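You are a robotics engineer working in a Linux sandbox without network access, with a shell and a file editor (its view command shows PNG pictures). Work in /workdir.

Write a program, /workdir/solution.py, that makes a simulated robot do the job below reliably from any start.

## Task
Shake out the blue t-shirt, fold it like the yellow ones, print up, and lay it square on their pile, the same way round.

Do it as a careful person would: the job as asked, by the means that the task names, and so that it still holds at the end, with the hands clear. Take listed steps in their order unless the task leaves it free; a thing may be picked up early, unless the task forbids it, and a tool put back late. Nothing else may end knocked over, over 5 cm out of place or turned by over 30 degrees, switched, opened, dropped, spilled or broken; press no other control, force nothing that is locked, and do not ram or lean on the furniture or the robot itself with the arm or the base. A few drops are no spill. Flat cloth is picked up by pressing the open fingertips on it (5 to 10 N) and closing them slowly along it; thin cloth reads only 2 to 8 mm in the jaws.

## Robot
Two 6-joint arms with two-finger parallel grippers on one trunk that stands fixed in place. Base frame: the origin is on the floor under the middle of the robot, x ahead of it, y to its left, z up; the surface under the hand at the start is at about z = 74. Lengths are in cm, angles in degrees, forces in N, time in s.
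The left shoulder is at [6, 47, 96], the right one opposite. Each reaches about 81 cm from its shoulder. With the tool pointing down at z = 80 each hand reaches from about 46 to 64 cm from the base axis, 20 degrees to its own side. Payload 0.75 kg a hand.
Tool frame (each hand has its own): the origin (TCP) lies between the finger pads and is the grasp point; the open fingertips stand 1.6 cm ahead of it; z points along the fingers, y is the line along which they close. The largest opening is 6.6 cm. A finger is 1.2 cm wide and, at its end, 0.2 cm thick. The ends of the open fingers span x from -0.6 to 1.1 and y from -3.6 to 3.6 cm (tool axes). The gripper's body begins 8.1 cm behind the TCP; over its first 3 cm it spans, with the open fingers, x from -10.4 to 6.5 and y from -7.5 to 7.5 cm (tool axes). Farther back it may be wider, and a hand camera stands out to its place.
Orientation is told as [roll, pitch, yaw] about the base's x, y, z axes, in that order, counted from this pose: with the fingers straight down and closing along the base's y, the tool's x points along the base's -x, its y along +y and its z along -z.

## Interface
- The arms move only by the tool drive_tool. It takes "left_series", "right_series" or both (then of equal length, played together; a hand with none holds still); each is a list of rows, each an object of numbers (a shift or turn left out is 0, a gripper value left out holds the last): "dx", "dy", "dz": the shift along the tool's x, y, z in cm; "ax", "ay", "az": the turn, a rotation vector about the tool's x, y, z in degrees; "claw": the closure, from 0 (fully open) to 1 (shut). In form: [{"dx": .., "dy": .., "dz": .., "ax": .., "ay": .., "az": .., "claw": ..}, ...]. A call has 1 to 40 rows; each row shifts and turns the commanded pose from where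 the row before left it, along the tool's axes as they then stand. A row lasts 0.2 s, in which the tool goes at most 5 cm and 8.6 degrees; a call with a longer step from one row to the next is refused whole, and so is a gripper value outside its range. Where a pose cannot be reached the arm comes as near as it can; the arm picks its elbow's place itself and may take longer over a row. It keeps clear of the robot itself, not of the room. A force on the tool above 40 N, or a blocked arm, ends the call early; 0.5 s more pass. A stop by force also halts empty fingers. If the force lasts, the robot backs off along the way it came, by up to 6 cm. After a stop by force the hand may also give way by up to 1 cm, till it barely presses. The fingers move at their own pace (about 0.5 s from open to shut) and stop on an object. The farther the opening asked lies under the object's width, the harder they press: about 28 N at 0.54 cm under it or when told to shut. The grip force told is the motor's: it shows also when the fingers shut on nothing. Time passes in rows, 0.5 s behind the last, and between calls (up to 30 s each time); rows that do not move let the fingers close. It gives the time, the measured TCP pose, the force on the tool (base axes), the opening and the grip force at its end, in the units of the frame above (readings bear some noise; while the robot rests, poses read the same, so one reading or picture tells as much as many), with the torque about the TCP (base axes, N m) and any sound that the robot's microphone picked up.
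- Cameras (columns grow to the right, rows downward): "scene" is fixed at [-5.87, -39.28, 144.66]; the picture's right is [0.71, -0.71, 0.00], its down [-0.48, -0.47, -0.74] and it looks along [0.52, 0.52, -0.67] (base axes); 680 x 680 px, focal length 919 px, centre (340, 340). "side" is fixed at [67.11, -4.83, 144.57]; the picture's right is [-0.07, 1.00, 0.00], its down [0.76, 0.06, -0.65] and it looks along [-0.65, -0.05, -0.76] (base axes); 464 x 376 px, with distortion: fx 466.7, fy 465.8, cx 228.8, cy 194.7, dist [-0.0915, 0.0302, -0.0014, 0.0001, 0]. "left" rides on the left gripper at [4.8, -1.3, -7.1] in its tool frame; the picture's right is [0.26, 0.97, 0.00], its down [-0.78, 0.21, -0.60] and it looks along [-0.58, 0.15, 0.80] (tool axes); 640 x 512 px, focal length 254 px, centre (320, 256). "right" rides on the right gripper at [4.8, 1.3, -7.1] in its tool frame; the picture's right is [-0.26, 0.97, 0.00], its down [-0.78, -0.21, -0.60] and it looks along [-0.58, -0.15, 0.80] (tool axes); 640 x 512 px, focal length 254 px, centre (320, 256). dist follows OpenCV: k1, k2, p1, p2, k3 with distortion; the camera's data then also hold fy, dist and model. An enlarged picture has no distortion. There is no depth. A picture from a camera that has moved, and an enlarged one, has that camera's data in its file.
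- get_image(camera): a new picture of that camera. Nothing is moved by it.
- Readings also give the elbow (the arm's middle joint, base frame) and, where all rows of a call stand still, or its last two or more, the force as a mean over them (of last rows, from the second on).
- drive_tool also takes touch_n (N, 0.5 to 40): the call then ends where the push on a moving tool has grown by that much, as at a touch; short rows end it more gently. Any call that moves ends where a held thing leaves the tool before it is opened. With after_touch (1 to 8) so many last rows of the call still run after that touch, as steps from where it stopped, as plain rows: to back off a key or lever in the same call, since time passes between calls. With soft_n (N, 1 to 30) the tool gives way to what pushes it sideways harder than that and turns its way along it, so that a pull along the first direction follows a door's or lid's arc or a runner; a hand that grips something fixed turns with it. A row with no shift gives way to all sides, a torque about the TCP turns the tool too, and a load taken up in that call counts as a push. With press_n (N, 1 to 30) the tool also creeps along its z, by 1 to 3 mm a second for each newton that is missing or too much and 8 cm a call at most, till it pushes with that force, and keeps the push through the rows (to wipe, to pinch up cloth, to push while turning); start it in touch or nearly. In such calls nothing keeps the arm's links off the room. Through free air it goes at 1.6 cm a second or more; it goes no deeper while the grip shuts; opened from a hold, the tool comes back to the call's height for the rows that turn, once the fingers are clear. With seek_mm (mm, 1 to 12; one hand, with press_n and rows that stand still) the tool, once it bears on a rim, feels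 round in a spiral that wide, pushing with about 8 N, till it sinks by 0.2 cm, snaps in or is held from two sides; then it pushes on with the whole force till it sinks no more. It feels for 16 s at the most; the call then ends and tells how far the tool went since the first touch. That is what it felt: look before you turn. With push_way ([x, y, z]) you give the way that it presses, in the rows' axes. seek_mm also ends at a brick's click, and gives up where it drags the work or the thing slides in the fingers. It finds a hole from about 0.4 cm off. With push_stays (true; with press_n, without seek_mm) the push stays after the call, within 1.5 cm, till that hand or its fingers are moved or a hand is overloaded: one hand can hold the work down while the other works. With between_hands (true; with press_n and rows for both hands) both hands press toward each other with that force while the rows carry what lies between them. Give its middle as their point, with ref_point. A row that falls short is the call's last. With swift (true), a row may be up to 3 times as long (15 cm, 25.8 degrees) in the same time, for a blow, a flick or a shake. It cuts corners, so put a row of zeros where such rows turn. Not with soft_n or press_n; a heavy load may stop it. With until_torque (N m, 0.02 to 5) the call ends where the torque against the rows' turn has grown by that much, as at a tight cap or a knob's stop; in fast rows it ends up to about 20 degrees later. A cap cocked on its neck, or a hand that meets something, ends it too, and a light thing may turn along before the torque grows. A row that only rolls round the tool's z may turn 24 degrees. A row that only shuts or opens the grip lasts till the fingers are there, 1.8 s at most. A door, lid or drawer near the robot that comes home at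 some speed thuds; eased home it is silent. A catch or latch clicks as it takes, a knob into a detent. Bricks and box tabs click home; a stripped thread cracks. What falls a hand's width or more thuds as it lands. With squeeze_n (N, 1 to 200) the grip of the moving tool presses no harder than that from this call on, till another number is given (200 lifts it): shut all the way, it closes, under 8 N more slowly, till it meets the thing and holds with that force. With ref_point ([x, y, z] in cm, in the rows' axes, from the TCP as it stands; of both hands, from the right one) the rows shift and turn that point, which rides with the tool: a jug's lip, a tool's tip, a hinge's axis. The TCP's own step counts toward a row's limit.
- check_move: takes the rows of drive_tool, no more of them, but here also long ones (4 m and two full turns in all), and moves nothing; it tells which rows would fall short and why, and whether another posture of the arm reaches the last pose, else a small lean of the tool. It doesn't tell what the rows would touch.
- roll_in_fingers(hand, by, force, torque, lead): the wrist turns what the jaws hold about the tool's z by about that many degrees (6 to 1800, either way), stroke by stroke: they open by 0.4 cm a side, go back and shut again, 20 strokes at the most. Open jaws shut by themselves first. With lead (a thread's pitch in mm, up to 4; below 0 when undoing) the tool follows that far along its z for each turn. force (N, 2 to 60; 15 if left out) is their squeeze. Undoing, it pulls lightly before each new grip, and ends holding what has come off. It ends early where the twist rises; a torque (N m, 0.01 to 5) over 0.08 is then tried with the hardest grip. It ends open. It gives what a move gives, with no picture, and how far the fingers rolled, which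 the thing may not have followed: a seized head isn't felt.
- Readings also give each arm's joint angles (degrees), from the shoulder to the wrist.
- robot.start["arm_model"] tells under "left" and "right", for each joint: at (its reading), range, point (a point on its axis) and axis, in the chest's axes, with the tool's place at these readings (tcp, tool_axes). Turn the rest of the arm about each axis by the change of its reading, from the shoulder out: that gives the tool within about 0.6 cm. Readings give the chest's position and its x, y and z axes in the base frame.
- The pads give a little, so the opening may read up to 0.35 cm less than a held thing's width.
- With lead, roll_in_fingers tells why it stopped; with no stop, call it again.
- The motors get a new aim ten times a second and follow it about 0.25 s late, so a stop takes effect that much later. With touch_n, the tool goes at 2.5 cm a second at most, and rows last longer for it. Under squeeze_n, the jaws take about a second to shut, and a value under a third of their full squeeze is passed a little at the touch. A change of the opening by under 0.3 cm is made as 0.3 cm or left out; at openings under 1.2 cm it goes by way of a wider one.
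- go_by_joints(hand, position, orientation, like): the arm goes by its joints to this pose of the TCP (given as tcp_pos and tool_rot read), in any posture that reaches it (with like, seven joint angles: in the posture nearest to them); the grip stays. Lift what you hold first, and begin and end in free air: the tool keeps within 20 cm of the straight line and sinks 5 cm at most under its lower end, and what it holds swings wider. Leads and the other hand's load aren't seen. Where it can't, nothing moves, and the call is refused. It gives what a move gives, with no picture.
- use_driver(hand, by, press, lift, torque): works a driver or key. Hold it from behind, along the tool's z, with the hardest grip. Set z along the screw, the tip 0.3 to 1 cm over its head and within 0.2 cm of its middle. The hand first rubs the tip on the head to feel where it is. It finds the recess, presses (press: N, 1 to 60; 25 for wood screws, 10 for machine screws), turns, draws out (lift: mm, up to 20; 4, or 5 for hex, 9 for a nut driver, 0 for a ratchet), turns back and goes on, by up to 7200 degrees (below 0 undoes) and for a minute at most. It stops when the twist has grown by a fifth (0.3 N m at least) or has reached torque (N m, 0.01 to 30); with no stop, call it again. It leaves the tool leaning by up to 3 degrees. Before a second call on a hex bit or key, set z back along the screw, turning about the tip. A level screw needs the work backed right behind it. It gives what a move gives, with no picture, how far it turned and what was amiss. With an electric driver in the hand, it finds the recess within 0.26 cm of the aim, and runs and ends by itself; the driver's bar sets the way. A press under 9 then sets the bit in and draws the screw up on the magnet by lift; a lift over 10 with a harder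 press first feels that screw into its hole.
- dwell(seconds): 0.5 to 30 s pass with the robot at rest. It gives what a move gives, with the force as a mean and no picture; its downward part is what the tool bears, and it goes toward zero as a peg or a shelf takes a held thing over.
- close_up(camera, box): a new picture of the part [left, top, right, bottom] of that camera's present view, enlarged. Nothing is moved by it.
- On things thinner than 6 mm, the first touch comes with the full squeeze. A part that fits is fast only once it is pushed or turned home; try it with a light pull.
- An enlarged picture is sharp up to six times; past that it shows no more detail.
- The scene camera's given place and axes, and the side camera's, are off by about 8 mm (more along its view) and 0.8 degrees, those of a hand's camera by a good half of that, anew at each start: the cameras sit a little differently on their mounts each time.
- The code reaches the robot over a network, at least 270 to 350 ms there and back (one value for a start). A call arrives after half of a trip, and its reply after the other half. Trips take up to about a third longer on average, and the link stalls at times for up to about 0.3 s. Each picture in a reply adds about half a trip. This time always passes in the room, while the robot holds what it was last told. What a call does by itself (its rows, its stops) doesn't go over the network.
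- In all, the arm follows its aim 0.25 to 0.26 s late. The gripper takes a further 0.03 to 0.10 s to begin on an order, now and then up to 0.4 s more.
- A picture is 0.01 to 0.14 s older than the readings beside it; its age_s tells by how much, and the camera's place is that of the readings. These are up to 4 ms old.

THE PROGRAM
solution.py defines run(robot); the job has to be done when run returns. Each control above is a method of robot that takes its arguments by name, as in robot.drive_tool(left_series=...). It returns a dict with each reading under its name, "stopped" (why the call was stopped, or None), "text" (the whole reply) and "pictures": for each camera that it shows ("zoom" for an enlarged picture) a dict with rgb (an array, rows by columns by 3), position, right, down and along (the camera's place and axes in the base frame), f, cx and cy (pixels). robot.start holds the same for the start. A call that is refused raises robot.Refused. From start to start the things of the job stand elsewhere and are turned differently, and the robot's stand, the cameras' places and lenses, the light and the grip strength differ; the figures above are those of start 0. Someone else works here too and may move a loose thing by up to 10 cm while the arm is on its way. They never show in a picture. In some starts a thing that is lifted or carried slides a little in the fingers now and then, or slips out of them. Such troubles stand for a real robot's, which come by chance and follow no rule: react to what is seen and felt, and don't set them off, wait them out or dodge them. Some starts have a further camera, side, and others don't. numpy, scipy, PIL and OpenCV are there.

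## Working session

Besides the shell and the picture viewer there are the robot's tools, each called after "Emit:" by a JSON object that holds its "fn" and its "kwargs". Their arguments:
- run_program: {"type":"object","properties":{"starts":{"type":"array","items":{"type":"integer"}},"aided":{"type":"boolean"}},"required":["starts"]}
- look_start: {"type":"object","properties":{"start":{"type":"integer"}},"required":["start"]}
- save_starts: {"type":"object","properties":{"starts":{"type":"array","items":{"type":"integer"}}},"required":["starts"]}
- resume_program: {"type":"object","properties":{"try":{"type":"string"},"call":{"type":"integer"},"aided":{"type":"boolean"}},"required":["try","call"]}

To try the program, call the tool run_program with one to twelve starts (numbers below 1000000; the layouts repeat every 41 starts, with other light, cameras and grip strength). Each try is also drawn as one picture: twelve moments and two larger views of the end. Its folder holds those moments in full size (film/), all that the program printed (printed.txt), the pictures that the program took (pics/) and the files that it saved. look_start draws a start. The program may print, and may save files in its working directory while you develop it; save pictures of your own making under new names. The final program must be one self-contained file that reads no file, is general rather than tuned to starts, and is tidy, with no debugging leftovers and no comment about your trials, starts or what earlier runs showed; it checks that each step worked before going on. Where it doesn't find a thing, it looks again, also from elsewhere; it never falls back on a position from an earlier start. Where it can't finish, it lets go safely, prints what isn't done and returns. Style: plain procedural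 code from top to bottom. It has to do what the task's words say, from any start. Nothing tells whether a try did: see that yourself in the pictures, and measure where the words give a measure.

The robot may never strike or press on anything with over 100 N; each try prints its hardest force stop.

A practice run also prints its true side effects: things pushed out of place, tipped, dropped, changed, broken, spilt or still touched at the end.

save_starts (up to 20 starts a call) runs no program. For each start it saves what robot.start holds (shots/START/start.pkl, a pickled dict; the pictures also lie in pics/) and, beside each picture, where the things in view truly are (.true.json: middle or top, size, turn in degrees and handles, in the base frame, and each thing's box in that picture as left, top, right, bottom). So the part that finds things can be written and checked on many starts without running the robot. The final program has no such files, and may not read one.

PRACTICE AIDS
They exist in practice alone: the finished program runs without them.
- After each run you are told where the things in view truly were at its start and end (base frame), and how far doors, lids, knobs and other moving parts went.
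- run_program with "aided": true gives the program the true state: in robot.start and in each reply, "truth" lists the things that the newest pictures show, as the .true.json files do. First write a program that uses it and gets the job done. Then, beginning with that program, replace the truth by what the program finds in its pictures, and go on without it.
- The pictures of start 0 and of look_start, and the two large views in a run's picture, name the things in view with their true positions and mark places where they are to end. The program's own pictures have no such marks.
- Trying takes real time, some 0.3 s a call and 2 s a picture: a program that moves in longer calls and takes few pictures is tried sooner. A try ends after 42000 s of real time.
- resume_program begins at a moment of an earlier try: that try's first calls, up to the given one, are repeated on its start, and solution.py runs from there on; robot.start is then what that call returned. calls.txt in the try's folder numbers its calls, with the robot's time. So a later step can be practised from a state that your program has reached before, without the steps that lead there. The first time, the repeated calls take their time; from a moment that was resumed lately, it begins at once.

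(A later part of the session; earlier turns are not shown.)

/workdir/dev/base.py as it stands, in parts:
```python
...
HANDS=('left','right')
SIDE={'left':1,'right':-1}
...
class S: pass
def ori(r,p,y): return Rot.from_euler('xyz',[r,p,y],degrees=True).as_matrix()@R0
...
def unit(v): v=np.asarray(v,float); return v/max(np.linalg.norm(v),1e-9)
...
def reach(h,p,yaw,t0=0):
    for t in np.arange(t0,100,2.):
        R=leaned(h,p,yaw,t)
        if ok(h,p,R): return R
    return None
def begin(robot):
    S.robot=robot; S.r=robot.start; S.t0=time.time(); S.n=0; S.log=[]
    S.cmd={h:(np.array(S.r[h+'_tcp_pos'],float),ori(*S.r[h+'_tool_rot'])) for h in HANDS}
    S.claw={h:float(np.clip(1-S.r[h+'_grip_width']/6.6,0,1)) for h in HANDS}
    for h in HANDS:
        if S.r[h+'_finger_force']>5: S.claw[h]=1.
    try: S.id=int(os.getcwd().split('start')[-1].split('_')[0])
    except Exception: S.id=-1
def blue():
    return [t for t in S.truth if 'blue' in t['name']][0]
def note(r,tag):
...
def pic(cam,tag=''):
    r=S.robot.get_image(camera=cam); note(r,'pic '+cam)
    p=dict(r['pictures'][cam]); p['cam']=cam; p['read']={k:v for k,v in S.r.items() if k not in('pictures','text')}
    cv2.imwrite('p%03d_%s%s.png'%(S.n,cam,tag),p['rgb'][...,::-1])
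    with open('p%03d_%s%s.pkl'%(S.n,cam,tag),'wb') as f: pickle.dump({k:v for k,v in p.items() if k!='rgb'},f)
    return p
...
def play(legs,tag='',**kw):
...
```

View /workdir/v/a.jpg

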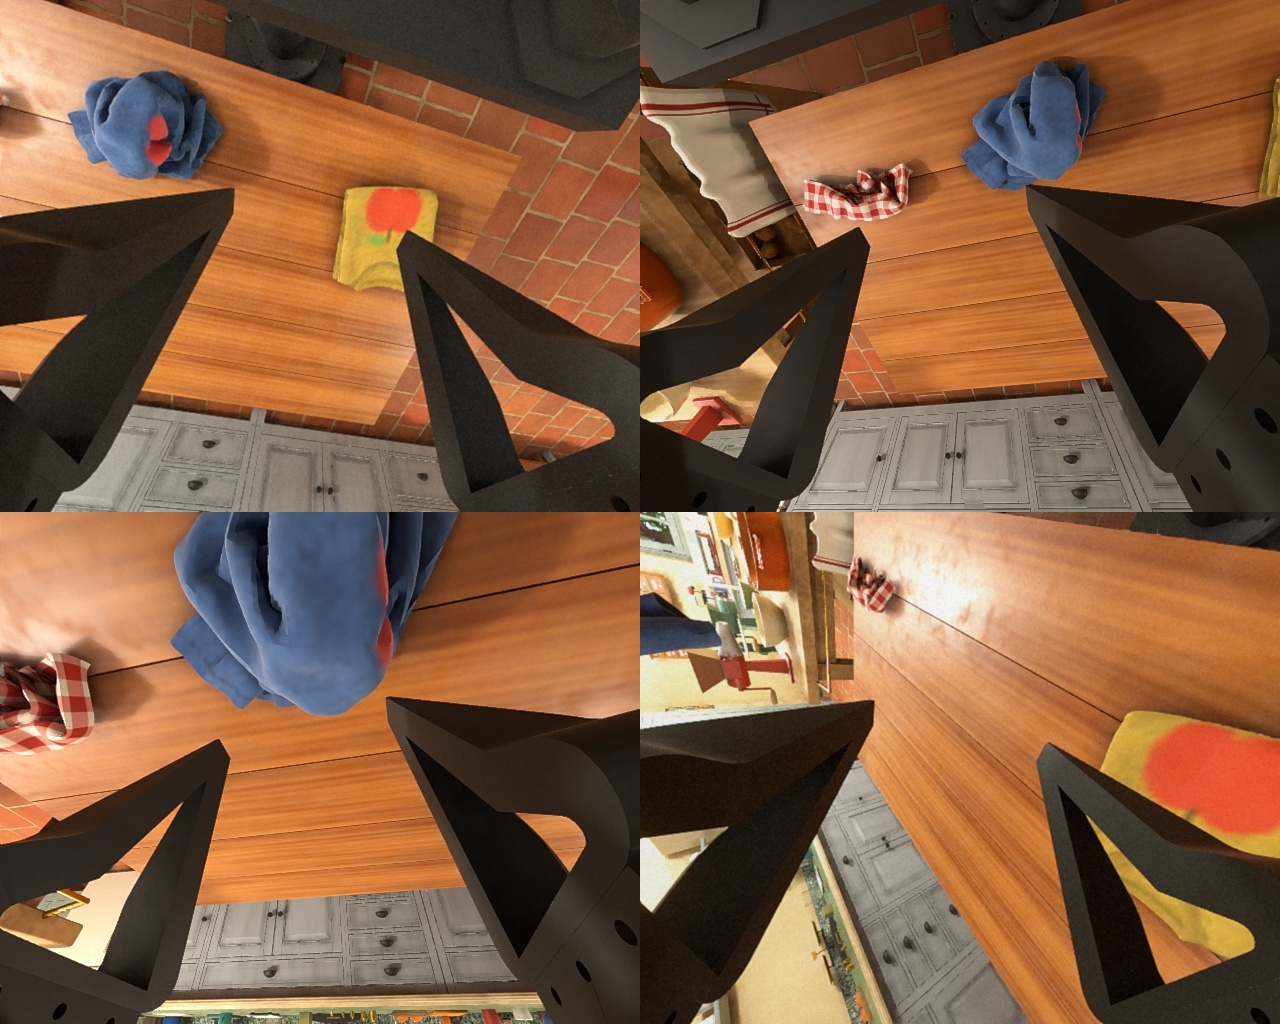

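```bash
cd /workdir; cat > dev/e2.py <<'E'
def run(robot):
    begin(robot); S.truth=robot.start['truth']; print('WALL',time.time())
    views=[(33,25,117,-20),(45,25,112,-20),(40,14,110,-40),(40,35,118,-90),(50,24,110,-90),(45,20,110,-150),(50,16,92,0),(50,18,92,-60),(36,16,105,20)]
    for x,y,z,yaw in views:
        play([{h:([x,y*SIDE[h],z],reach(h,[x,y*SIDE[h],z],yaw*SIDE[h])) for h in HANDS}],'view')
        for h in HANDS: pic(h)
    b=blue(); c=np.array(b['centre'])
    p=c+[-10,-3,0]; p[0]=max(p[0],28); p[2]=106
    play([{'left':([36,30,105],ori(0,0,0)),'right':(p,reach('right',p,0))}],'view')
    P=pic('right'); d=c-P['position']; u=P['cx']+P['f']*(d@P['right'])/(d@P['along']); v=P['cy']+P['f']*(d@P['down'])/(d@P['along'])
    r=robot.close_up(camera='right',box=[int(u-130),int(max(v-110,0)),int(u+130),int(v+110)]); note(r,'zoom'); print({k:(v.shape if k=='rgb' else v) for k,v in r['pictures']['zoom'].items()})
    g={}
    for h,i in(('right',2),('left',3)):
        q=np.array(b['own_corners'][i]); g[h]=q+unit((c-q)*[1,1,0])*0.5
    depth=[0.3,0.8,1.3][S.id%3]
    def at(h,z): 
        p=np.array([g[h][0],g[h][1],z]); return p
    R={h:reach(h,at(h,90),0) for h in HANDS}
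    print('WALL',time.time())
    play([{h:(at(h,90),R[h],0) for h in HANDS}],'over')
    play([{h:(at(h,79),) for h in HANDS},dict({h:(at(h,75.6-depth),) for h in HANDS},n=3)],'down')
    play([dict({h:(None,None,1) for h in HANDS},n=6),{'n':1}],'close')
    pic('left'); pic('right')
    up={h:np.array([40,-5+SIDE[h]*13,112]) for h in HANDS}
    play([{h:(at(h,85),) for h in HANDS},{h:(up[h],reach(h,up[h],0)) for h in HANDS}],'up')
    pic('scene')
    print('WALL',time.time())
E
cat dev/base.py dev/e2.py > solution.py
```

```text
(no output)
```

Emit:
{"fn": "run_program", "kwargs": {"starts": [0,2,4,6,10,18], "aided": true}}

```text
start 0: the program ran to its end; ended at 47 s after 37 calls; force stops 0; side effects: guest tee is still touched; picture: runs/004_start0/film.png
truly, at the start (base frame, cm): blue t-shirt middle [36.7, -9.7, 77.2], its own corners (two of the hem, then the upper outer ends) [[29.1, -7.5, 74.1], [36.2, -9.2, 74.1], [38.1, -20.7, 74.1], [34.0, -0.6, 74.1]], the middle of its top edge [43.9, -14.6, 74.5], 21% lying open; checked napkin middle [40.2, -43.4, 76.5], its own corners [[38.0, -43.2, 75.2], [38.1, -31.9, 74.4], [40.0, -54.7, 77.2], [36.7, -49.5, 74.0]], 19% lying open; folded yellow t-shirt middle [45.3, 36.2, 77.1], turned -76.0 degrees; folded yellow t-shirt middle [46.6, 36.3, 75.0], turned -79.0 degrees
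truly, at the end (base frame, cm): blue t-shirt middle [39.7, -2.4, 100.6], its own corners (two of the hem, then the upper outer ends) [[36.4, 5.7, 85.1], [37.5, -14.3, 83.4], [39.4, -17.8, 110.7], [39.4, 10.8, 103.5]], the middle of its top edge [42.4, -4.8, 95.4], 18% lying open; checked napkin middle [40.2, -43.4, 76.5], its own corners [[38.0, -43.2, 75.2], [38.1, -31.9, 74.4], [40.0, -54.7, 77.2], [36.7, -49.5, 74.0]], 19% lying open; folded yellow t-shirt middle [45.3, 36.2, 77.1], turned -76.0 degrees
   own [[29.1, -7.5, 74.1], [36.2, -9.2, 74.1], [38.1, -20.7, 74.1], [34.0, -0.6, 74.1]] neck [43.9, -14.6, 74.5] open 0.21
#25 view n=10 real 72 t 30.1 
    l cmd [ 36.  16. 105.] err [ 0.5 -0.2 -0.9] rot [ 0.4  1.  -0.3] F [5.3, -5.9, 1.0] w 6.60
    r cmd [ 36. -16. 105.] err [ 0.6 -0.1 -1.3] rot [-0.8  0.7  0.2] F [5.0, 4.3, 0.8] w 6.60
    own [[29.1, -7.5, 74.1], [36.2, -9.2, 74.1], [38.1, -20.7, 74.1], [34.0, -0.6, 74.1]] neck [43.9, -14.6, 74.5] open 0.21
#28 view n=3 real 79 t 32.6 
    l cmd [ 36.  30. 105.] err [ 0.2 -0.1 -0.7] rot [-0.1  1.   0. ] F [6.1, -3.6, 3.0] w 6.60
    r cmd [ 28.  -12.7 106. ] err [ 0.4  0.1 -1. ] rot [-0.9  0.3 -0.6] F [4.5, 7.7, 2.0] w 6.60
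    own [[29.1, -7.5, 74.1], [36.2, -9.2, 74.1], [38.1, -20.7, 74.1], [34.0, -0.6, 74.1]] neck [43.9, -14.6, 74.5] open 0.21
{'position': array([ 23.56, -11.25, 112.11]), 'right': array([ 0.2592,  0.9657, -0.0185]), 'down': array([ 0.7778, -0.1974,  0.5968]), 'along': array([ 0.5726, -0.169 , -0.8022]), 'f': 591.4, 'cx': 229.2, 'cy': 439.9, 'age_s': 0.038, 'rgb': (512, 640, 3)}
WALL 1798480543.1610384
#31 over n=8 real 87 t 36.3 
    l cmd [34.1 -1.1 90. ] err [-0.1  0.   0.3] rot [-0.3 -0.2 -0.2] F [-5.7, 10.4, -1.9] w 6.60
    r cmd [ 38.  -20.2  90. ] err [-0.   0.2  0.5] rot [ 0.6 -0.6  0. ] F [1.6, 1.6, 1.8] w 6.60
    own [[29.1, -7.5, 74.1], [36.2, -9.2, 74.1], [38.1, -20.7, 74.1], [34.0, -0.6, 74.1]] neck [43.9, -14.6, 74.5] open 0.21
#32 down n=6 real 116 t 38.3 
    l cmd [34.1 -1.1 75.3] err [ 0.1 -0.6  1.3] rot [-1.2 -0.8 -0.2] F [1.3, -1.5, 6.3] w 6.60
    r cmd [ 38.  -20.2  75.3] err [0.4 0.3 0.9] rot [ 0.7 -0.7  0.2] F [-2.7, -0.5, 8.3] w 6.58
    own [[29.1, -7.5, 74.1], [36.3, -9.6, 74.1], [37.7, -20.6, 74.1], [34.0, -0.6, 74.1]] neck [43.9, -14.8, 74.5] open 0.2
#33 close n=7 real 272 t 42.1 
    l cmd [34.1 -1.1 75.3] err [ 0.1 -0.6  1.1] rot [-1.3 -0.6 -0. ] F [1.1, -3.0, 5.9] w 0.40
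    r cmd [ 38.  -20.2  75.3] err [0.5 0.4 0.9] rot [ 0.9 -0.9  0.3] F [-1.1, 0.4, 7.2] w 0.48
    own [[28.9, -7.6, 74.2], [36.2, -10.0, 74.1], [37.8, -19.3, 74.7], [34.7, 1.1, 74.1]] neck [44.0, -14.9, 74.5] open 0.22
#36 up n=10 real 422 t 46.1 
    l cmd [ 40.   8. 112.] err [-0.1 -0.1 -1.4] rot [1.1 0.9 0.1] F [-2.1, 2.6, -4.0] w 0.36
    r cmd [ 40. -18. 112.] err [-0.2 -0.2 -0. ] rot [ 0.1 -0.1  0.3] F [-6.6, -6.4, -5.7] w 0.48
    own [[35.4, 4.2, 85.2], [41.2, -8.2, 91.4], [39.4, -17.8, 110.6], [39.7, 10.1, 103.1]] neck [44.1, -5.3, 95.7] open 0.2
WALL 1798480895.8684213

start 2: the program ran to its end; ended at 46 s after 37 calls; force stops 0; side effects: guest tee is still touched; picture: runs/004_start2/film.png
truly, at the start (base frame, cm): blue t-shirt middle [32.6, -12.5, 77.2], its own corners (two of the hem, then the upper outer ends) [[24.7, -13.2, 74.1], [31.9, -12.1, 74.1], [37.9, -22.1, 74.1], [26.8, -5.0, 74.1]], the middle of its top edge [41.0, -14.4, 74.5], 20% lying open; folded yellow t-shirt middle [40.9, 21.7, 77.1], turned -80.0 degrees; folded yellow t-shirt middle [42.2, 21.8, 75.0], turned -83.0 degrees; checked napkin middle [35.2, -48.4, 76.5], its own corners [[33.0, -48.2, 75.2], [33.1, -36.9, 74.4], [35.0, -59.7, 77.2], [31.7, -54.5, 74.0]], 19% lying open
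truly, at the end (base frame, cm): blue t-shirt middle [39.1, -3.7, 100.5], its own corners (two of the hem, then the upper outer ends) [[38.7, 12.4, 85.1], [36.8, -16.7, 83.0], [39.3, -17.9, 110.2], [39.5, 8.0, 110.5]], the middle of its top edge [43.8, -6.1, 97.5], 20% lying open; folded yellow t-shirt middle [40.9, 21.7, 77.1], turned -80.0 degrees; folded yellow t-shirt middle [42.2, 21.8, 75.0], turned -83.0 degrees
24.7, -13.2, 74.1], [31.9, -12.1, 74.1], [37.9, -22.1, 74.1], [26.8, -5.0, 74.1]] neck [41.0, -14.4, 74.5] open 0.2
#25 view n=10 real 72 t 29.8 
    l cmd [ 36.  16. 105.] err [ 0.3 -0.1 -0.9] rot [ 0.1  0.7 -0.4] F [5.8, -4.1, 0.8] w 6.59
    r cmd [ 36. -16. 105.] err [ 0.4  0.2 -1. ] rot [-0.7  0.4  0.4] F [5.8, 6.0, 1.2] w 6.59
    own [[24.7, -13.2, 74.1], [31.9, -12.1, 74.1], [37.9, -22.1, 74.1], [26.8, -5.0, 74.1]] neck [41.0, -14.4, 74.5] open 0.2
#28 view n=3 real 79 t 32.2 
    l cmd [ 36.  30. 105.] err [ 0.1 -0.2 -0.5] rot [-0.2  0.8  0. ] F [5.4, -3.0, 2.1] w 6.59
    r cmd [ 28.  -15.5 106. ] err [ 0.3  0.3 -0.7] rot [-1.2  0.3 -0.7] F [3.8, 5.8, 3.5] w 6.59
    own [[24.7, -13.2, 74.1], [31.9, -12.1, 74.1], [37.9, -22.1, 74.1], [26.8, -5.0, 74.1]] neck [41.0, -14.4, 74.5] open 0.2
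{'position': array([ 23.5 , -13.95, 112.3 ]), 'right': array([ 0.2623,  0.9647, -0.0238]), 'down': array([ 0.7795, -0.1972,  0.5946]), 'along': array([ 0.5689, -0.1745, -0.8037]), 'f': 591.4, 'cx': 238.5, 'cy': 507.3, 'age_s': 0.035, 'rgb': (512, 640, 3)}
WALL 1798480543.7349768
#31 over n=9 real 88 t 35.9 
    l cmd [27.1 -5.4 90. ] err [0.  0.3 0.5] rot [-0.2 -0.3 -0.3] F [-3.4, 9.3, -2.7] w 6.59
    r cmd [ 37.7 -21.7  90. ] err [0.2 0.2 0.6] rot [ 0.3 -0.5  0.1] F [1.9, 1.1, 2.5] w 6.59
    own [[24.7, -13.2, 74.1], [31.9, -12.1, 74.1], [37.9, -22.1, 74.1], [26.8, -5.0, 74.1]] neck [41.0, -14.4, 74.5] open 0.2
#32 down n=6 real 114 t 37.9 
    l cmd [27.1 -5.4 74.3] err [ 0.4 -0.4  1.8] rot [-1.3 -0.8 -0.3] F [-3.7, 9.5, 11.7] w 6.56
    r cmd [ 37.7 -21.7  74.3] err [0.7 0.6 1.5] rot [ 1.1 -1.3  0.2] F [-3.9, -3.0, 20.2] w 6.56
    own [[24.7, -13.4, 74.1], [32.2, -12.7, 74.1], [38.1, -22.1, 74.1], [26.7, -5.1, 74.1]] neck [41.3, -14.4, 74.5] open 0.2
#33 close n=7 real 256 t 41.8 
    l cmd [27.1 -5.4 74.3] err [ 0.3 -0.8  1.6] rot [-1.9 -1.  -0.1] F [0.9, -2.1, 12.7] w 0.51
    r cmd [ 37.7 -21.7  74.3] err [0.7 1.2 1.6] rot [ 1.8 -2.   0.2] F [-2.2, 2.5, 17.0] w 0.49
    own [[24.7, -13.5, 74.2], [32.5, -13.4, 74.1], [38.0, -20.4, 74.1], [26.9, -6.2, 74.2]] neck [41.5, -14.7, 74.4] open 0.2
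#36 up n=10 real 396 t 45.7 
    l cmd [ 40.   8. 112.] err [-0.1  0.1 -0.1] rot [-0.1 -0.   0.2] F [-5.9, 5.9, -6.4] w 0.51
    r cmd [ 40. -18. 112.] err [-0.1 -0.2 -0.1] rot [ 0.2 -0.3  0.2] F [-7.7, -4.8, -5.7] w 0.46
    own [[38.7, 12.8, 84.8], [37.8, -16.7, 82.8], [39.3, -18.0, 110.1], [39.5, 7.9, 110.1]] neck [44.6, -6.5, 97.6] open 0.21
WALL 1798480869.2026799

start 4: the program ran to its end; ended at 48 s after 37 calls; force stops 0; side effects: guest tee is still touched; picture: runs/004_start4/film.png
truly, at the start (base frame, cm): blue t-shirt middle [32.5, -3.9, 77.2], its own corners (two of the hem, then the upper outer ends) [[24.6, -3.2, 74.1], [31.9, -3.5, 74.1], [36.0, -14.4, 74.1], [28.2, 4.5, 74.1]], the middle of its top edge [40.5, -7.4, 74.5], 21% lying open; checked napkin middle [35.2, -43.4, 76.5], its own corners [[33.0, -43.2, 75.2], [33.1, -31.9, 74.4], [35.0, -54.7, 77.2], [31.7, -49.5, 74.0]], 19% lying open; folded yellow t-shirt middle [41.5, 29.5, 77.1], turned -115.0 degrees; folded yellow t-shirt middle [42.0, 28.9, 75.0], turned -117.0 degrees
truly, at the end (base frame, cm): blue t-shirt middle [39.9, -2.8, 98.9], its own corners (two of the hem, then the upper outer ends) [[36.1, 12.9, 84.6], [38.1, -14.6, 79.1], [39.6, -18.7, 110.6], [37.9, 11.1, 106.2]], the middle of its top edge [41.9, -4.0, 96.0], 18% lying open; folded yellow t-shirt middle [41.5, 29.5, 77.1], turned -115.0 degrees; folded yellow t-shirt middle [42.0, 28.9, 75.0], turned -117.0 degrees; checked napkin middle [35.2, -43.4, 76.5], its own corners [[33.0, -43.2, 75.2], [33.1, -31.9, 74.4], [35.0, -54.7, 77.2], [31.7, -49.5, 74.0]], 19% lying open
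61
    own [[24.6, -3.2, 74.1], [31.9, -3.5, 74.1], [36.0, -14.4, 74.1], [28.2, 4.5, 74.1]] neck [40.5, -7.4, 74.5] open 0.21
#25 view n=10 real 72 t 30.6 
    l cmd [ 36.  16. 105.] err [ 0.5 -0.1 -0.9] rot [ 0.2  0.4 -0.4] F [5.6, -5.5, 1.9] w 6.61
    r cmd [ 36. -16. 105.] err [ 0.5  0.3 -1. ] rot [-0.6  0.1  0.2] F [6.7, 5.7, 1.0] w 6.61
    own [[24.6, -3.2, 74.1], [31.9, -3.5, 74.1], [36.0, -14.4, 74.1], [28.2, 4.5, 74.1]] neck [40.5, -7.4, 74.5] open 0.21
#28 view n=3 real 80 t 33.2 
    l cmd [ 36.  30. 105.] err [ 0.   0.  -0.4] rot [-0.2  0.7  0.2] F [3.9, -2.0, 1.9] w 6.61
    r cmd [ 28.   -6.9 106. ] err [-0.1 -0.2 -0. ] rot [-0.2 -0.5 -0.4] F [-3.4, -7.6, -3.7] w 6.61
    own [[24.6, -3.2, 74.1], [31.9, -3.5, 74.1], [36.0, -14.4, 74.1], [28.2, 4.5, 74.1]] neck [40.5, -7.4, 74.5] open 0.21
{'position': array([ 23.  ,  -5.63, 113.08]), 'right': array([ 0.2604,  0.9655, -0.0019]), 'down': array([ 0.7688, -0.2061,  0.6054]), 'along': array([ 0.584 , -0.1591, -0.796 ]), 'f': 591.4, 'cx': 247.9, 'cy': 514.3, 'age_s': 0.038, 'rgb': (512, 640, 3)}
WALL 1798480544.8382826
#31 over n=7 real 88 t 36.7 
    l cmd [28.4  4.1 90. ] err [-0.3  0.3 -0. ] rot [ 0.1  0.1 -0.2] F [-3.5, 5.9, -0.1] w 6.61
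    r cmd [ 35.8 -13.9  90. ] err [0.2 0.1 0.5] rot [ 0.1 -0.8  0.2] F [0.7, 1.3, 2.6] w 6.61
    own [[24.6, -3.2, 74.1], [31.9, -3.5, 74.1], [36.0, -14.4, 74.1], [28.2, 4.5, 74.1]] neck [40.5, -7.4, 74.5] open 0.21
#32 down n=6 real 117 t 38.8 
    l cmd [28.4  4.1 74.8] err [ 0.3 -0.8  1.8] rot [-1.5 -0.8 -0.3] F [-1.0, 3.5, 14.0] w 6.52
    r cmd [ 35.8 -13.9  74.8] err [0.6 0.4 1.2] rot [ 0.9 -1.3  0.4] F [-1.4, -0.9, 12.2] w 6.55
    own [[24.6, -3.4, 74.1], [32.3, -4.1, 74.1], [36.2, -14.4, 74.1], [28.2, 4.5, 74.1]] neck [40.6, -7.4, 74.5] open 0.2
#33 close n=7 real 284 t 43.0 
    l cmd [28.4  4.1 74.8] err [ 0.4 -1.   1.6] rot [-2.  -1.1 -0.3] F [0.2, -1.0, 12.4] w 0.41
    r cmd [ 35.8 -13.9  74.8] err [0.6 0.6 1.2] rot [ 1.2 -1.2  0.2] F [-3.1, -2.8, 11.1] w 0.29
    own [[24.6, -3.4, 74.2], [32.3, -4.5, 74.1], [36.3, -14.0, 74.4], [28.8, 6.2, 74.1]] neck [40.7, -7.5, 74.5] open 0.22
#36 up n=10 real 427 t 47.1 
    l cmd [ 40.   8. 112.] err [-0.1  0.1  0.2] rot [-0.   0.1 -0. ] F [-6.0, 7.2, -6.0] w 0.34
    r cmd [ 40. -18. 112.] err [-0.3 -0.   0.1] rot [ 0.  -0.4  0.2] F [-6.7, -5.6, -6.4] w 0.29
    own [[37.5, 5.4, 84.3], [39.9, -11.5, 89.7], [39.5, -18.7, 110.5], [38.3, 10.7, 105.8]] neck [44.3, -5.0, 96.5] open 0.21
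WALL 1798480898.846792

start 6: the program ran to its end; ended at 51 s after 37 calls; force stops 0; side effects: guest tee is still touched; picture: runs/004_start6/film.png
truly, at the start (base frame, cm): blue t-shirt middle [37.4, -13.9, 77.2], its own corners (two of the hem, then the upper outer ends) [[29.9, -11.4, 74.1], [36.9, -13.4, 74.1], [38.3, -24.9, 74.1], [35.2, -4.8, 74.1]], the middle of its top edge [44.4, -19.2, 74.5], 20% lying open; checked napkin middle [40.2, -53.4, 76.5], its own corners [[38.0, -53.2, 75.2], [38.1, -41.9, 74.4], [40.0, -64.7, 77.2], [36.7, -59.5, 74.0]], 19% lying open; folded yellow t-shirt middle [45.4, 25.1, 77.1], turned -89.0 degrees; folded yellow t-shirt middle [46.5, 24.3, 75.0], turned -91.0 degrees
truly, at the end (base frame, cm): blue t-shirt middle [40.1, -3.1, 99.0], its own corners (two of the hem, then the upper outer ends) [[37.7, 12.2, 83.3], [39.9, -16.3, 80.4], [39.9, -18.6, 110.1], [40.2, 8.0, 109.7]], the middle of its top edge [44.3, -4.7, 96.8], 20% lying open; folded yellow t-shirt middle [45.4, 25.1, 77.1], turned -89.0 degrees; folded yellow t-shirt middle [46.5, 24.3, 75.0], turned -91.0 degrees
own [[29.9, -11.4, 74.1], [36.9, -13.4, 74.1], [38.3, -24.9, 74.1], [35.2, -4.8, 74.1]] neck [44.4, -19.2, 74.5] open 0.2
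#25 view n=10 real 74 t 29.4 
    l cmd [ 36.  16. 105.] err [ 0.4 -0.1 -0.9] rot [-0.4  0.7 -0.2] F [4.1, -4.3, 1.4] w 6.59
    r cmd [ 36. -16. 105.] err [ 0.5  0.2 -1.2] rot [-1.2  0.8  0.3] F [4.6, 5.0, 0.5] w 6.59
    own [[29.9, -11.4, 74.1], [36.9, -13.4, 74.1], [38.3, -24.9, 74.1], [35.2, -4.8, 74.1]] neck [44.4, -19.2, 74.5] open 0.2
#28 view n=3 real 81 t 31.8 
    l cmd [ 36.  30. 105.] err [ 0.2 -0.2 -0.5] rot [-0.4  1.   0. ] F [4.7, -3.2, 1.7] w 6.59
    r cmd [ 28.  -16.9 106. ] err [ 0.4  0.2 -0.8] rot [-1.4  0.6 -0.5] F [3.6, 5.3, 2.6] w 6.59
    own [[29.9, -11.4, 74.1], [36.9, -13.4, 74.1], [38.3, -24.9, 74.1], [35.2, -4.8, 74.1]] neck [44.4, -19.2, 74.5] open 0.2
{'position': array([ 23.68, -15.29, 112.24]), 'right': array([ 0.2591,  0.9655, -0.0278]), 'down': array([ 0.7817, -0.1928,  0.5931]), 'along': array([ 0.5672, -0.1754, -0.8046]), 'f': 591.4, 'cx': 224.6, 'cy': 428.2, 'age_s': 0.05, 'rgb': (512, 640, 3)}
WALL 1798480546.3214698
#31 over n=8 real 89 t 35.2 
    l cmd [35.3 -5.3 90. ] err [-0.1  0.4  0.6] rot [-0.2  0.1 -0.3] F [-5.5, 9.6, -0.8] w 6.59
    r cmd [ 38.3 -24.4  90. ] err [0.1 0.  0.6] rot [-0.1 -0.6  0.2] F [0.5, 1.0, 2.2] w 6.59
    own [[29.9, -11.4, 74.1], [36.9, -13.4, 74.1], [38.3, -24.9, 74.1], [35.2, -4.8, 74.1]] neck [44.4, -19.2, 74.5] open 0.2
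#32 down n=6 real 122 t 37.4 
    l cmd [35.3 -5.3 75.3] err [ 0.1 -0.3  1.1] rot [-1.  -0.3 -0.1] F [-1.0, 1.3, 4.4] w 6.59
    r cmd [ 38.3 -24.4  75.3] err [0.4 0.  0.6] rot [ 0.1 -0.6  0.2] F [-0.9, 0.0, 6.5] w 6.59
    own [[29.9, -11.4, 74.1], [36.9, -14.2, 74.1], [38.3, -24.9, 74.1], [35.2, -4.8, 74.1]] neck [44.4, -19.2, 74.5] open 0.2
#33 close n=7 real 466 t 46.6 
    l cmd [35.3 -5.3 75.3] err [ 0.1 -0.4  1.1] rot [-1.2 -0.3 -0. ] F [-2.3, 3.1, 6.1] w 0.65
    r cmd [ 38.3 -24.4  75.3] err [0.4 0.1 0.6] rot [ 0.3 -0.6  0.3] F [-2.4, 0.1, 9.8] w 0.32
    own [[29.8, -11.5, 74.2], [36.9, -14.2, 74.1], [38.5, -24.7, 74.1], [35.7, -5.4, 75.0]] neck [44.4, -19.2, 74.5] open 0.21
#36 up n=10 real 574 t 50.5 
    l cmd [ 40.   8. 112.] err [ 0.1  0.1 -1.1] rot [0.5 1.  0. ] F [-1.8, 2.6, -4.5] w 0.65
    r cmd [ 40. -18. 112.] err [ 0.  -0.3 -0.1] rot [-0.2 -0.   0.3] F [-6.9, -6.0, -6.6] w 0.29
    own [[38.4, 12.4, 83.3], [39.6, -15.8, 80.4], [39.9, -18.6, 110.1], [40.2, 8.0, 109.7]] neck [44.3, -4.7, 96.8] open 0.2
WALL 1798481044.4249856

start 10: the program ran to its end; ended at 49 s after 37 calls; force stops 0; side effects: guest tee is still touched; picture: runs/004_start10/film.png
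truly, at the start (base frame, cm): blue t-shirt middle [32.0, -12.2, 77.2], its own corners (two of the hem, then the upper outer ends) [[24.8, -15.5, 74.1], [31.3, -12.1, 74.1], [40.2, -19.6, 74.1], [24.1, -7.1, 74.1]], the middle of its top edge [40.7, -11.3, 74.5], 20% lying open; folded yellow t-shirt middle [40.7, 26.5, 77.1], turned -100.0 degrees; folded yellow t-shirt middle [41.6, 25.1, 75.0], turned -102.0 degrees; checked napkin middle [35.2, -48.4, 76.5], its own corners [[33.0, -48.2, 75.2], [33.1, -36.9, 74.4], [35.0, -59.7, 77.2], [31.7, -54.5, 74.0]], 19% lying open
truly, at the end (base frame, cm): blue t-shirt middle [39.5, -4.3, 102.0], its own corners (two of the hem, then the upper outer ends) [[38.4, 5.4, 84.6], [39.2, -10.4, 90.1], [40.3, -17.8, 110.3], [39.9, 8.2, 109.7]], the middle of its top edge [45.6, -6.9, 97.6], 20% lying open; folded yellow t-shirt middle [40.7, 26.5, 77.1], turned -100.0 degrees; folded yellow t-shirt middle [41.6, 25.1, 75.0], turned -102.0 degrees
[[24.8, -15.5, 74.1], [31.3, -12.1, 74.1], [40.2, -19.6, 74.1], [24.1, -7.1, 74.1]] neck [40.7, -11.3, 74.5] open 0.2
#25 view n=10 real 70 t 28.7 
    l cmd [ 36.  16. 105.] err [ 0.2 -0.2 -0.6] rot [-0.   0.3 -0.5] F [4.9, -5.2, 1.8] w 6.61
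    r cmd [ 36. -16. 105.] err [ 0.5  0.1 -1.1] rot [-0.8  0.7  0.4] F [4.7, 4.9, 1.4] w 6.61
    own [[24.8, -15.5, 74.1], [31.3, -12.1, 74.1], [40.2, -19.6, 74.1], [24.1, -7.1, 74.1]] neck [40.7, -11.3, 74.5] open 0.2
#28 view n=3 real 77 t 31.0 
    l cmd [ 36.  30. 105.] err [ 0.3 -0.5 -0.2] rot [-0.2  0.8  0.1] F [5.8, -4.2, 2.9] w 6.61
    r cmd [ 28.  -15.2 106. ] err [ 0.4  0.  -0.7] rot [-1.   0.5 -0.5] F [5.1, 6.2, 2.2] w 6.61
    own [[24.8, -15.5, 74.1], [31.3, -12.1, 74.1], [40.2, -19.6, 74.1], [24.1, -7.1, 74.1]] neck [40.7, -11.3, 74.5] open 0.2
{'position': array([ 23.64, -13.78, 112.42]), 'right': array([ 0.2623,  0.9648, -0.0211]), 'down': array([ 0.7806, -0.1993,  0.5924]), 'along': array([ 0.5673, -0.1719, -0.8053]), 'f': 591.4, 'cx': 240.9, 'cy': 521.3, 'age_s': 0.049, 'rgb': (512, 640, 3)}
WALL 1798480540.9987922
#31 over n=9 real 85 t 34.6 
    l cmd [24.5 -7.4 90. ] err [0.3 0.1 0.5] rot [-0.2 -0.3 -0.1] F [-4.2, 12.5, -2.5] w 6.61
    r cmd [ 39.8 -19.3  90. ] err [-0.1  0.3  0.7] rot [ 0.1 -0.5  0. ] F [0.9, 1.8, 2.7] w 6.61
    own [[24.8, -15.5, 74.1], [31.3, -12.1, 74.1], [40.2, -19.6, 74.1], [24.1, -7.1, 74.1]] neck [40.7, -11.3, 74.5] open 0.2
#32 down n=6 real 109 t 36.6 
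    l cmd [24.5 -7.4 74.8] err [ 0.4 -0.6  1.2] rot [-1.3 -0.7 -0. ] F [2.1, -2.3, 7.2] w 6.58
    r cmd [ 39.8 -19.3  74.8] err [0.4 0.4 1.1] rot [ 0.6 -0.8  0. ] F [-2.0, -2.0, 11.3] w 6.58
    own [[24.9, -15.7, 74.1], [31.4, -12.3, 74.1], [40.3, -20.0, 74.1], [24.1, -7.2, 74.1]] neck [40.8, -11.3, 74.5] open 0.2
#33 close n=7 real 403 t 44.6 
    l cmd [24.5 -7.4 74.8] err [ 0.3 -0.6  1. ] rot [-1.3 -0.6 -0.1] F [0.2, -1.8, 7.7] w 0.67
    r cmd [ 39.8 -19.3  74.8] err [0.4 0.7 1.1] rot [ 1.1 -1.4  0. ] F [-1.4, 1.7, 10.9] w 0.87
    own [[24.9, -15.6, 74.2], [31.9, -12.9, 74.1], [40.4, -18.2, 74.3], [24.7, -7.8, 74.1]] neck [41.3, -11.9, 74.4] open 0.19
#36 up n=11 real 531 t 48.5 
    l cmd [ 40.   8. 112.] err [-0.2  0.2 -0.9] rot [ 0.5  0.4 -0.1] F [-4.7, 5.5, -5.9] w 0.67
    r cmd [ 40. -18. 112.] err [-0.  -0.2 -0.1] rot [ 0.  -0.3  0.1] F [-6.4, -6.4, -6.0] w 0.49
    own [[39.8, 4.8, 84.5], [39.7, -9.9, 90.2], [40.3, -17.8, 110.2], [39.9, 8.2, 109.4]] neck [46.0, -7.1, 97.6] open 0.19
WALL 1798481001.4611

start 18: the program ran to its end; ended at 54 s after 37 calls; force stops 0; side effects: guest tee is still touched; picture: runs/004_start18/film.png
truly, at the start (base frame, cm): blue t-shirt middle [38.3, -9.4, 77.2], its own corners (two of the hem, then the upper outer ends) [[30.3, -9.3, 74.1], [37.6, -9.0, 74.1], [42.5, -19.6, 74.1], [33.3, -1.3, 74.1]], the middle of its top edge [46.5, -12.2, 74.5], 21% lying open; checked napkin middle [40.2, -43.4, 76.5], its own corners [[38.0, -43.2, 75.2], [38.1, -31.9, 74.4], [40.0, -54.7, 77.2], [36.7, -49.5, 74.0]], 19% lying open
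truly, at the end (base frame, cm): blue t-shirt middle [39.6, -3.9, 100.6], its own corners (two of the hem, then the upper outer ends) [[37.3, 11.1, 84.5], [38.5, -18.3, 83.0], [40.4, -18.4, 110.6], [39.8, 8.2, 110.5]], the middle of its top edge [44.0, -5.4, 98.0], 20% lying open; checked napkin middle [40.2, -43.4, 76.5], its own corners [[38.0, -43.2, 75.2], [38.1, -31.9, 74.4], [40.0, -54.7, 77.2], [36.7, -49.5, 74.0]], 19% lying open
 [[30.3, -9.3, 74.1], [37.6, -9.0, 74.1], [42.5, -19.6, 74.1], [33.3, -1.3, 74.1]] neck [46.5, -12.2, 74.5] open 0.21
#25 view n=10 real 71 t 29.0 
    l cmd [ 36.  16. 105.] err [ 0.5 -0.2 -1. ] rot [ 0.3  1.  -0.1] F [4.4, -4.2, -0.3] w 6.61
    r cmd [ 36. -16. 105.] err [ 0.5  0.2 -1. ] rot [-0.7  0.7  0.3] F [3.4, 4.0, 0.9] w 6.61
    own [[30.3, -9.3, 74.1], [37.6, -9.0, 74.1], [42.5, -19.6, 74.1], [33.3, -1.3, 74.1]] neck [46.5, -12.2, 74.5] open 0.21
#28 view n=3 real 78 t 31.6 
    l cmd [ 36.  30. 105.] err [ 0.4 -0.3 -0.2] rot [-0.1  1.2  0.2] F [5.1, -3.3, 2.1] w 6.61
    r cmd [ 28.3 -12.4 106. ] err [ 0.6  0.2 -0.8] rot [-0.6  0.2 -0.7] F [4.5, 6.8, 1.7] w 6.61
    own [[30.3, -9.3, 74.1], [37.6, -9.0, 74.1], [42.5, -19.6, 74.1], [33.3, -1.3, 74.1]] neck [46.5, -12.2, 74.5] open 0.21
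{'position': array([ 24.  , -10.67, 112.25]), 'right': array([ 0.2645,  0.9643, -0.0108]), 'down': array([ 0.7761, -0.2062,  0.596 ]), 'along': array([ 0.5725, -0.166 , -0.8029]), 'f': 591.4, 'cx': 233.9, 'cy': 421.2, 'age_s': 0.118, 'rgb': (512, 640, 3)}
WALL 1798480541.589649
#31 over n=8 real 87 t 35.0 
    l cmd [33.6 -1.7 90. ] err [-0.3  0.2  0.4] rot [-0.1  0.1 -0.2] F [-4.4, 10.0, -2.5] w 6.61
    r cmd [ 42.3 -19.1  90. ] err [-0.3  0.2  0.4] rot [-0.  -0.1 -0. ] F [-2.1, -1.4, 1.2] w 6.61
    own [[30.3, -9.3, 74.1], [37.6, -9.0, 74.1], [42.5, -19.6, 74.1], [33.3, -1.3, 74.1]] neck [46.5, -12.2, 74.5] open 0.21
#32 down n=6 real 113 t 37.0 
    l cmd [33.6 -1.7 75.3] err [ 0.1 -0.5  1.2] rot [-0.8 -0.3 -0.1] F [-3.2, 5.6, 8.3] w 6.57
    r cmd [ 42.3 -19.1  75.3] err [0.3 0.4 0.7] rot [ 0.3 -0.6  0. ] F [0.7, 1.9, 2.6] w 6.61
    own [[30.3, -9.3, 74.1], [37.9, -9.5, 74.1], [42.6, -19.7, 74.1], [33.3, -1.4, 74.1]] neck [46.5, -12.3, 74.5] open 0.2
#33 close n=7 real 547 t 49.9 
    l cmd [33.6 -1.7 75.3] err [ 0.1 -0.6  0.9] rot [-1.2 -0.5 -0.1] F [0.0, -3.3, 7.4] w 0.63
    r cmd [ 42.3 -19.1  75.3] err [0.2 0.4 0.6] rot [ 0.5 -0.5  0.1] F [0.2, -0.5, 7.0] w 0.49
    own [[30.3, -9.3, 74.2], [38.1, -10.5, 74.1], [43.0, -18.7, 74.2], [33.6, -1.6, 74.5]] neck [46.7, -12.5, 74.4] open 0.21
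#36 up n=10 real 644 t 53.7 
    l cmd [ 40.   8. 112.] err [-0.1 -0.   0.2] rot [-0.3  0.2 -0.1] F [-6.5, 8.4, -6.9] w 0.61
    r cmd [ 40. -18. 112.] err [-0.1 -0.4  0.1] rot [ 0.1 -0.2  0.2] F [-6.5, -5.8, -6.5] w 0.47
    own [[37.4, 12.3, 84.1], [40.7, -17.5, 83.0], [40.4, -18.4, 110.5], [39.8, 8.3, 110.0]] neck [45.2, -6.0, 98.3] open 0.21
WALL 1798481112.1416428
```

```bash
cd /workdir; ls runs/004_start0/pics | tail -12; python3 -c "
import cv2,numpy as np,glob
S=[0,2,4,6,10,18]
ims=[cv2.imread(glob.glob(f'runs/004_start{s}/pics/*zoom*.png')[0]) for s in S]
cv2.imwrite('v/a.jpg',np.vstack([np.hstack(ims[:3]),np.hstack(ims[3:])]))
ims=[cv2.resize(cv2.imread(glob.glob(f'runs/004_start{s}/p037*.png')[0]),(500,500)) for s in S]
cv2.imwrite('v/b.jpg',np.vstack([np.hstack(ims[:3]),np.hstack(ims[3:])]))"
```

```text
032_right.json
032_right.png
034_right.json
034_right.png
035_zoom.json
035_zoom.png
041_left.json
041_left.png
042_right.json
042_right.png
044_scene.json
044_scene.png
```

View /workdir/v/a.jpg

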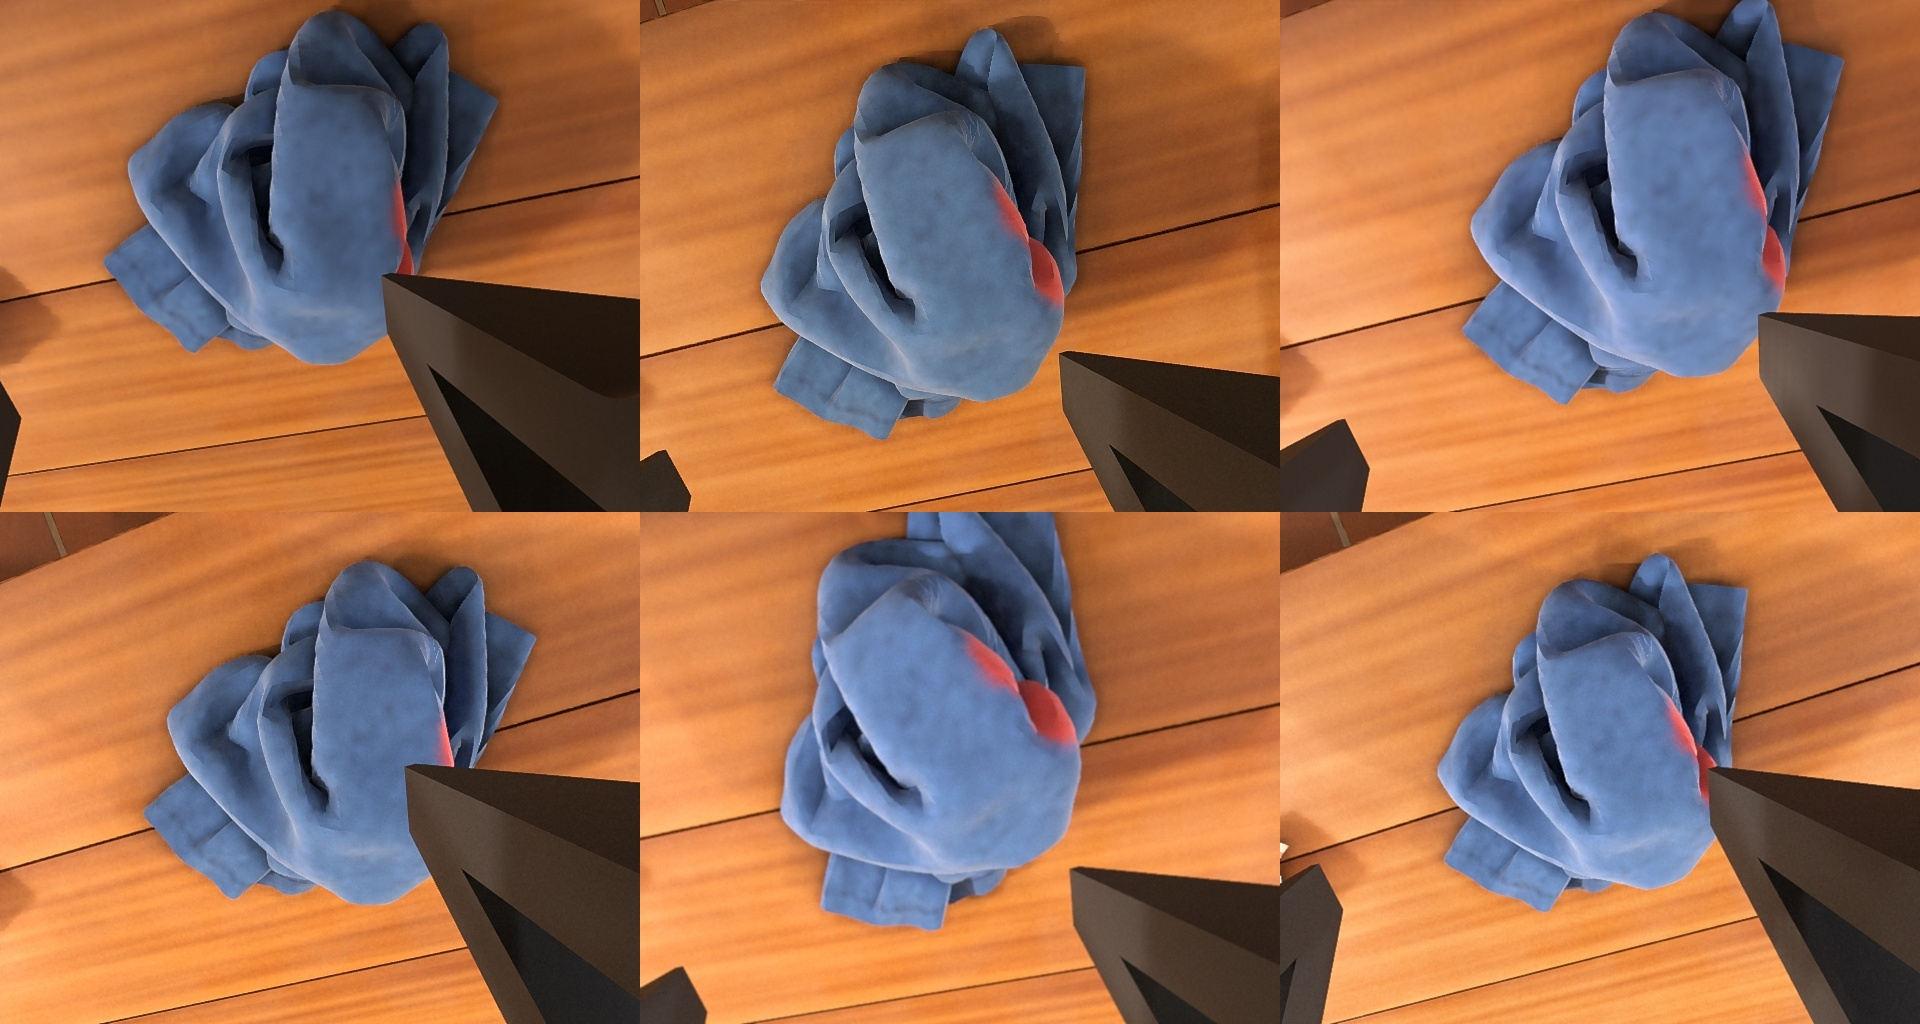

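View /workdir/v/b.jpg

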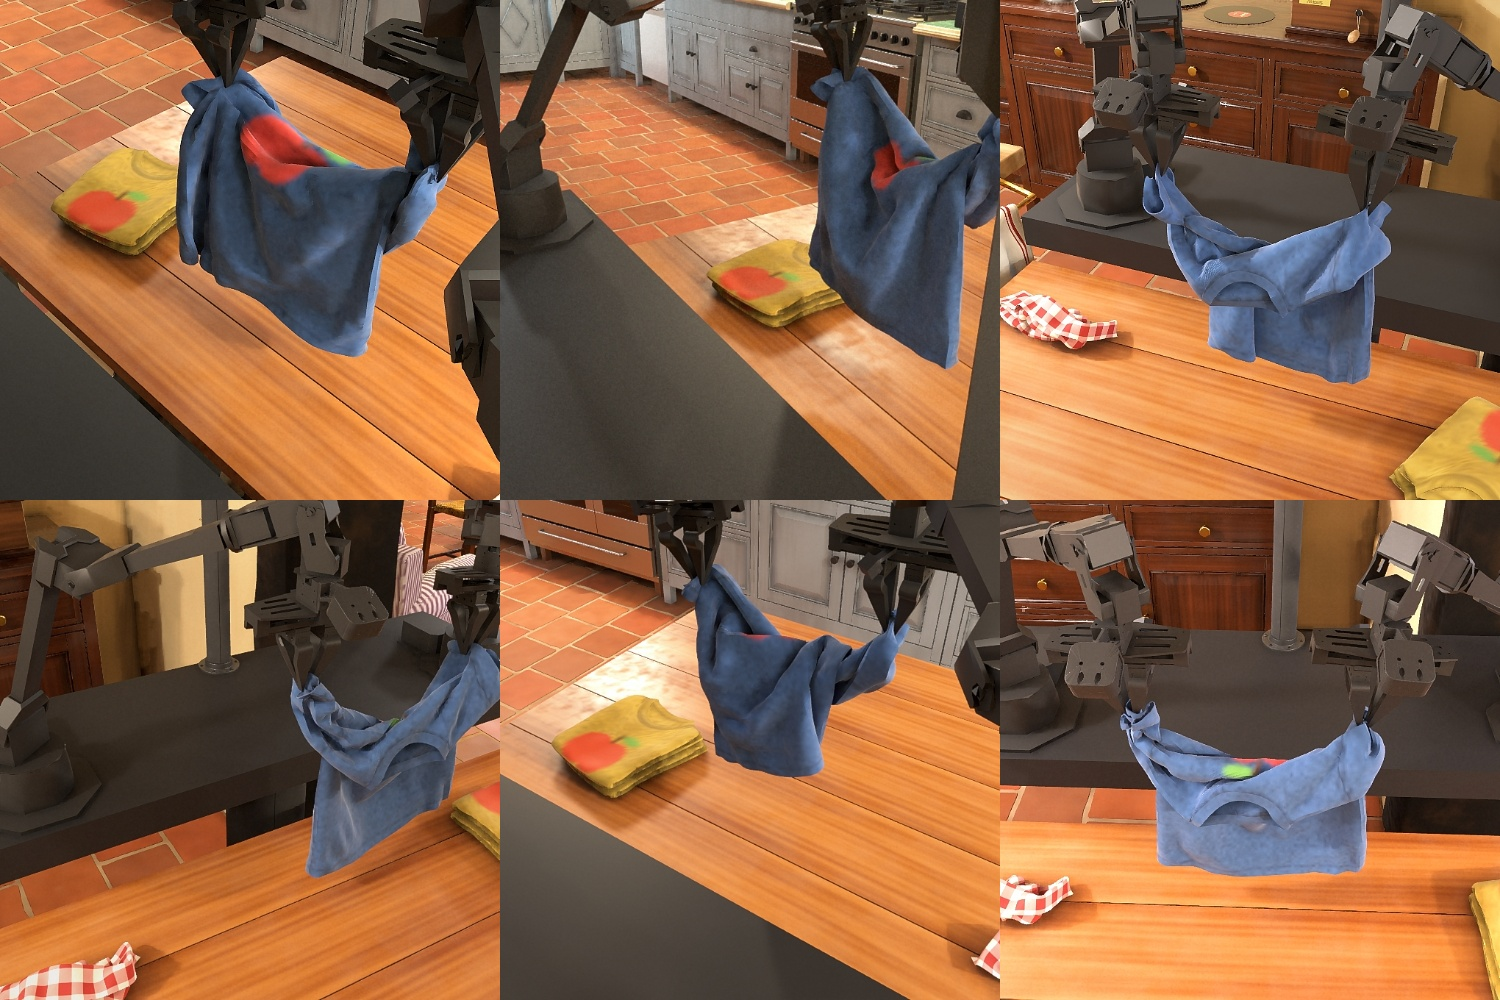

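```bash
cd /workdir; cat > dev/util.py <<'E'
import sys; sys.path.insert(0,'/workdir/dev')
from base import *
import glob
def load(run,pat='p*'):
    out=[]
    for f in sorted(glob.glob(f'/workdir/runs/{run}/{pat}.pkl')):
        p=pickle.load(open(f,'rb')); p['rgb']=cv2.imread(f[:-4]+'.png')[...,::-1].copy(); p['name']=os.path.basename(f)[:-4]; out.append(p)
    return out
def camR(p):
    u,_,v=np.linalg.svd(np.array([p['right'],p['down'],p['along']]).T); return u@v
def grid(ims,n,path,size=None,labels=None):
    ims=[i if i.ndim==3 else np.dstack([i]*3) for i in ims]
    if size: ims=[cv2.resize(i,(size,int(size*i.shape[0]/i.shape[1])),interpolation=cv2.INTER_AREA) for i in ims]
    H=max(i.shape[0] for i in ims); W=max(i.shape[1] for i in ims)
    ims=[np.pad(i,((0,H-i.shape[0]),(0,W-i.shape[1]),(0,0))) for i in ims]
    if labels:
        for i,l in zip(ims,labels): cv2.putText(i,str(l),(4,16),0,0.55,(0,0,0),3); cv2.putText(i,str(l),(4,16),0,0.55,(255,255,255),1)
    while len(ims)%n: ims.append(np.zeros_like(ims[0]))
    cv2.imwrite(path,np.vstack([np.hstack(ims[i:i+n]) for i in range(0,len(ims),n)])[...,::-1])
def ortho(p,R=None,C=None,z=74.,box=(10,115,-75,60),s=5):
    R=camR(p) if R is None else R; C=p['position'] if C is None else C
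    K=np.array([[p['f'],0,p['cx']-.5],[0,p['f'],p['cy']-.5],[0,0,1]])
    A=np.array([[0,-1/s,box[1]-C[0]],[-1/s,0,box[3]-C[1]],[0,0,z-C[2]]])
    H=K@R.T@A; size=(int((box[3]-box[2])*s),int((box[1]-box[0])*s))
    o=cv2.warpPerspective(p['rgb'],H,size,flags=cv2.WARP_INVERSE_MAP|cv2.INTER_LINEAR)
    u,v=np.meshgrid(np.arange(size[0]),np.arange(size[1])); o[H[2,0]*u+H[2,1]*v+H[2,2]<=0]=0
    return o
E
cat > dev/t2.py <<'E'
from util import *
P=load('004_start0')[:18]
grid([ortho(p,s=3.5) for p in P[:16]],4,'v/a.jpg',labels=[p['name'] for p in P])
E
python3 dev/t2.py
```

```text
(no output)
```

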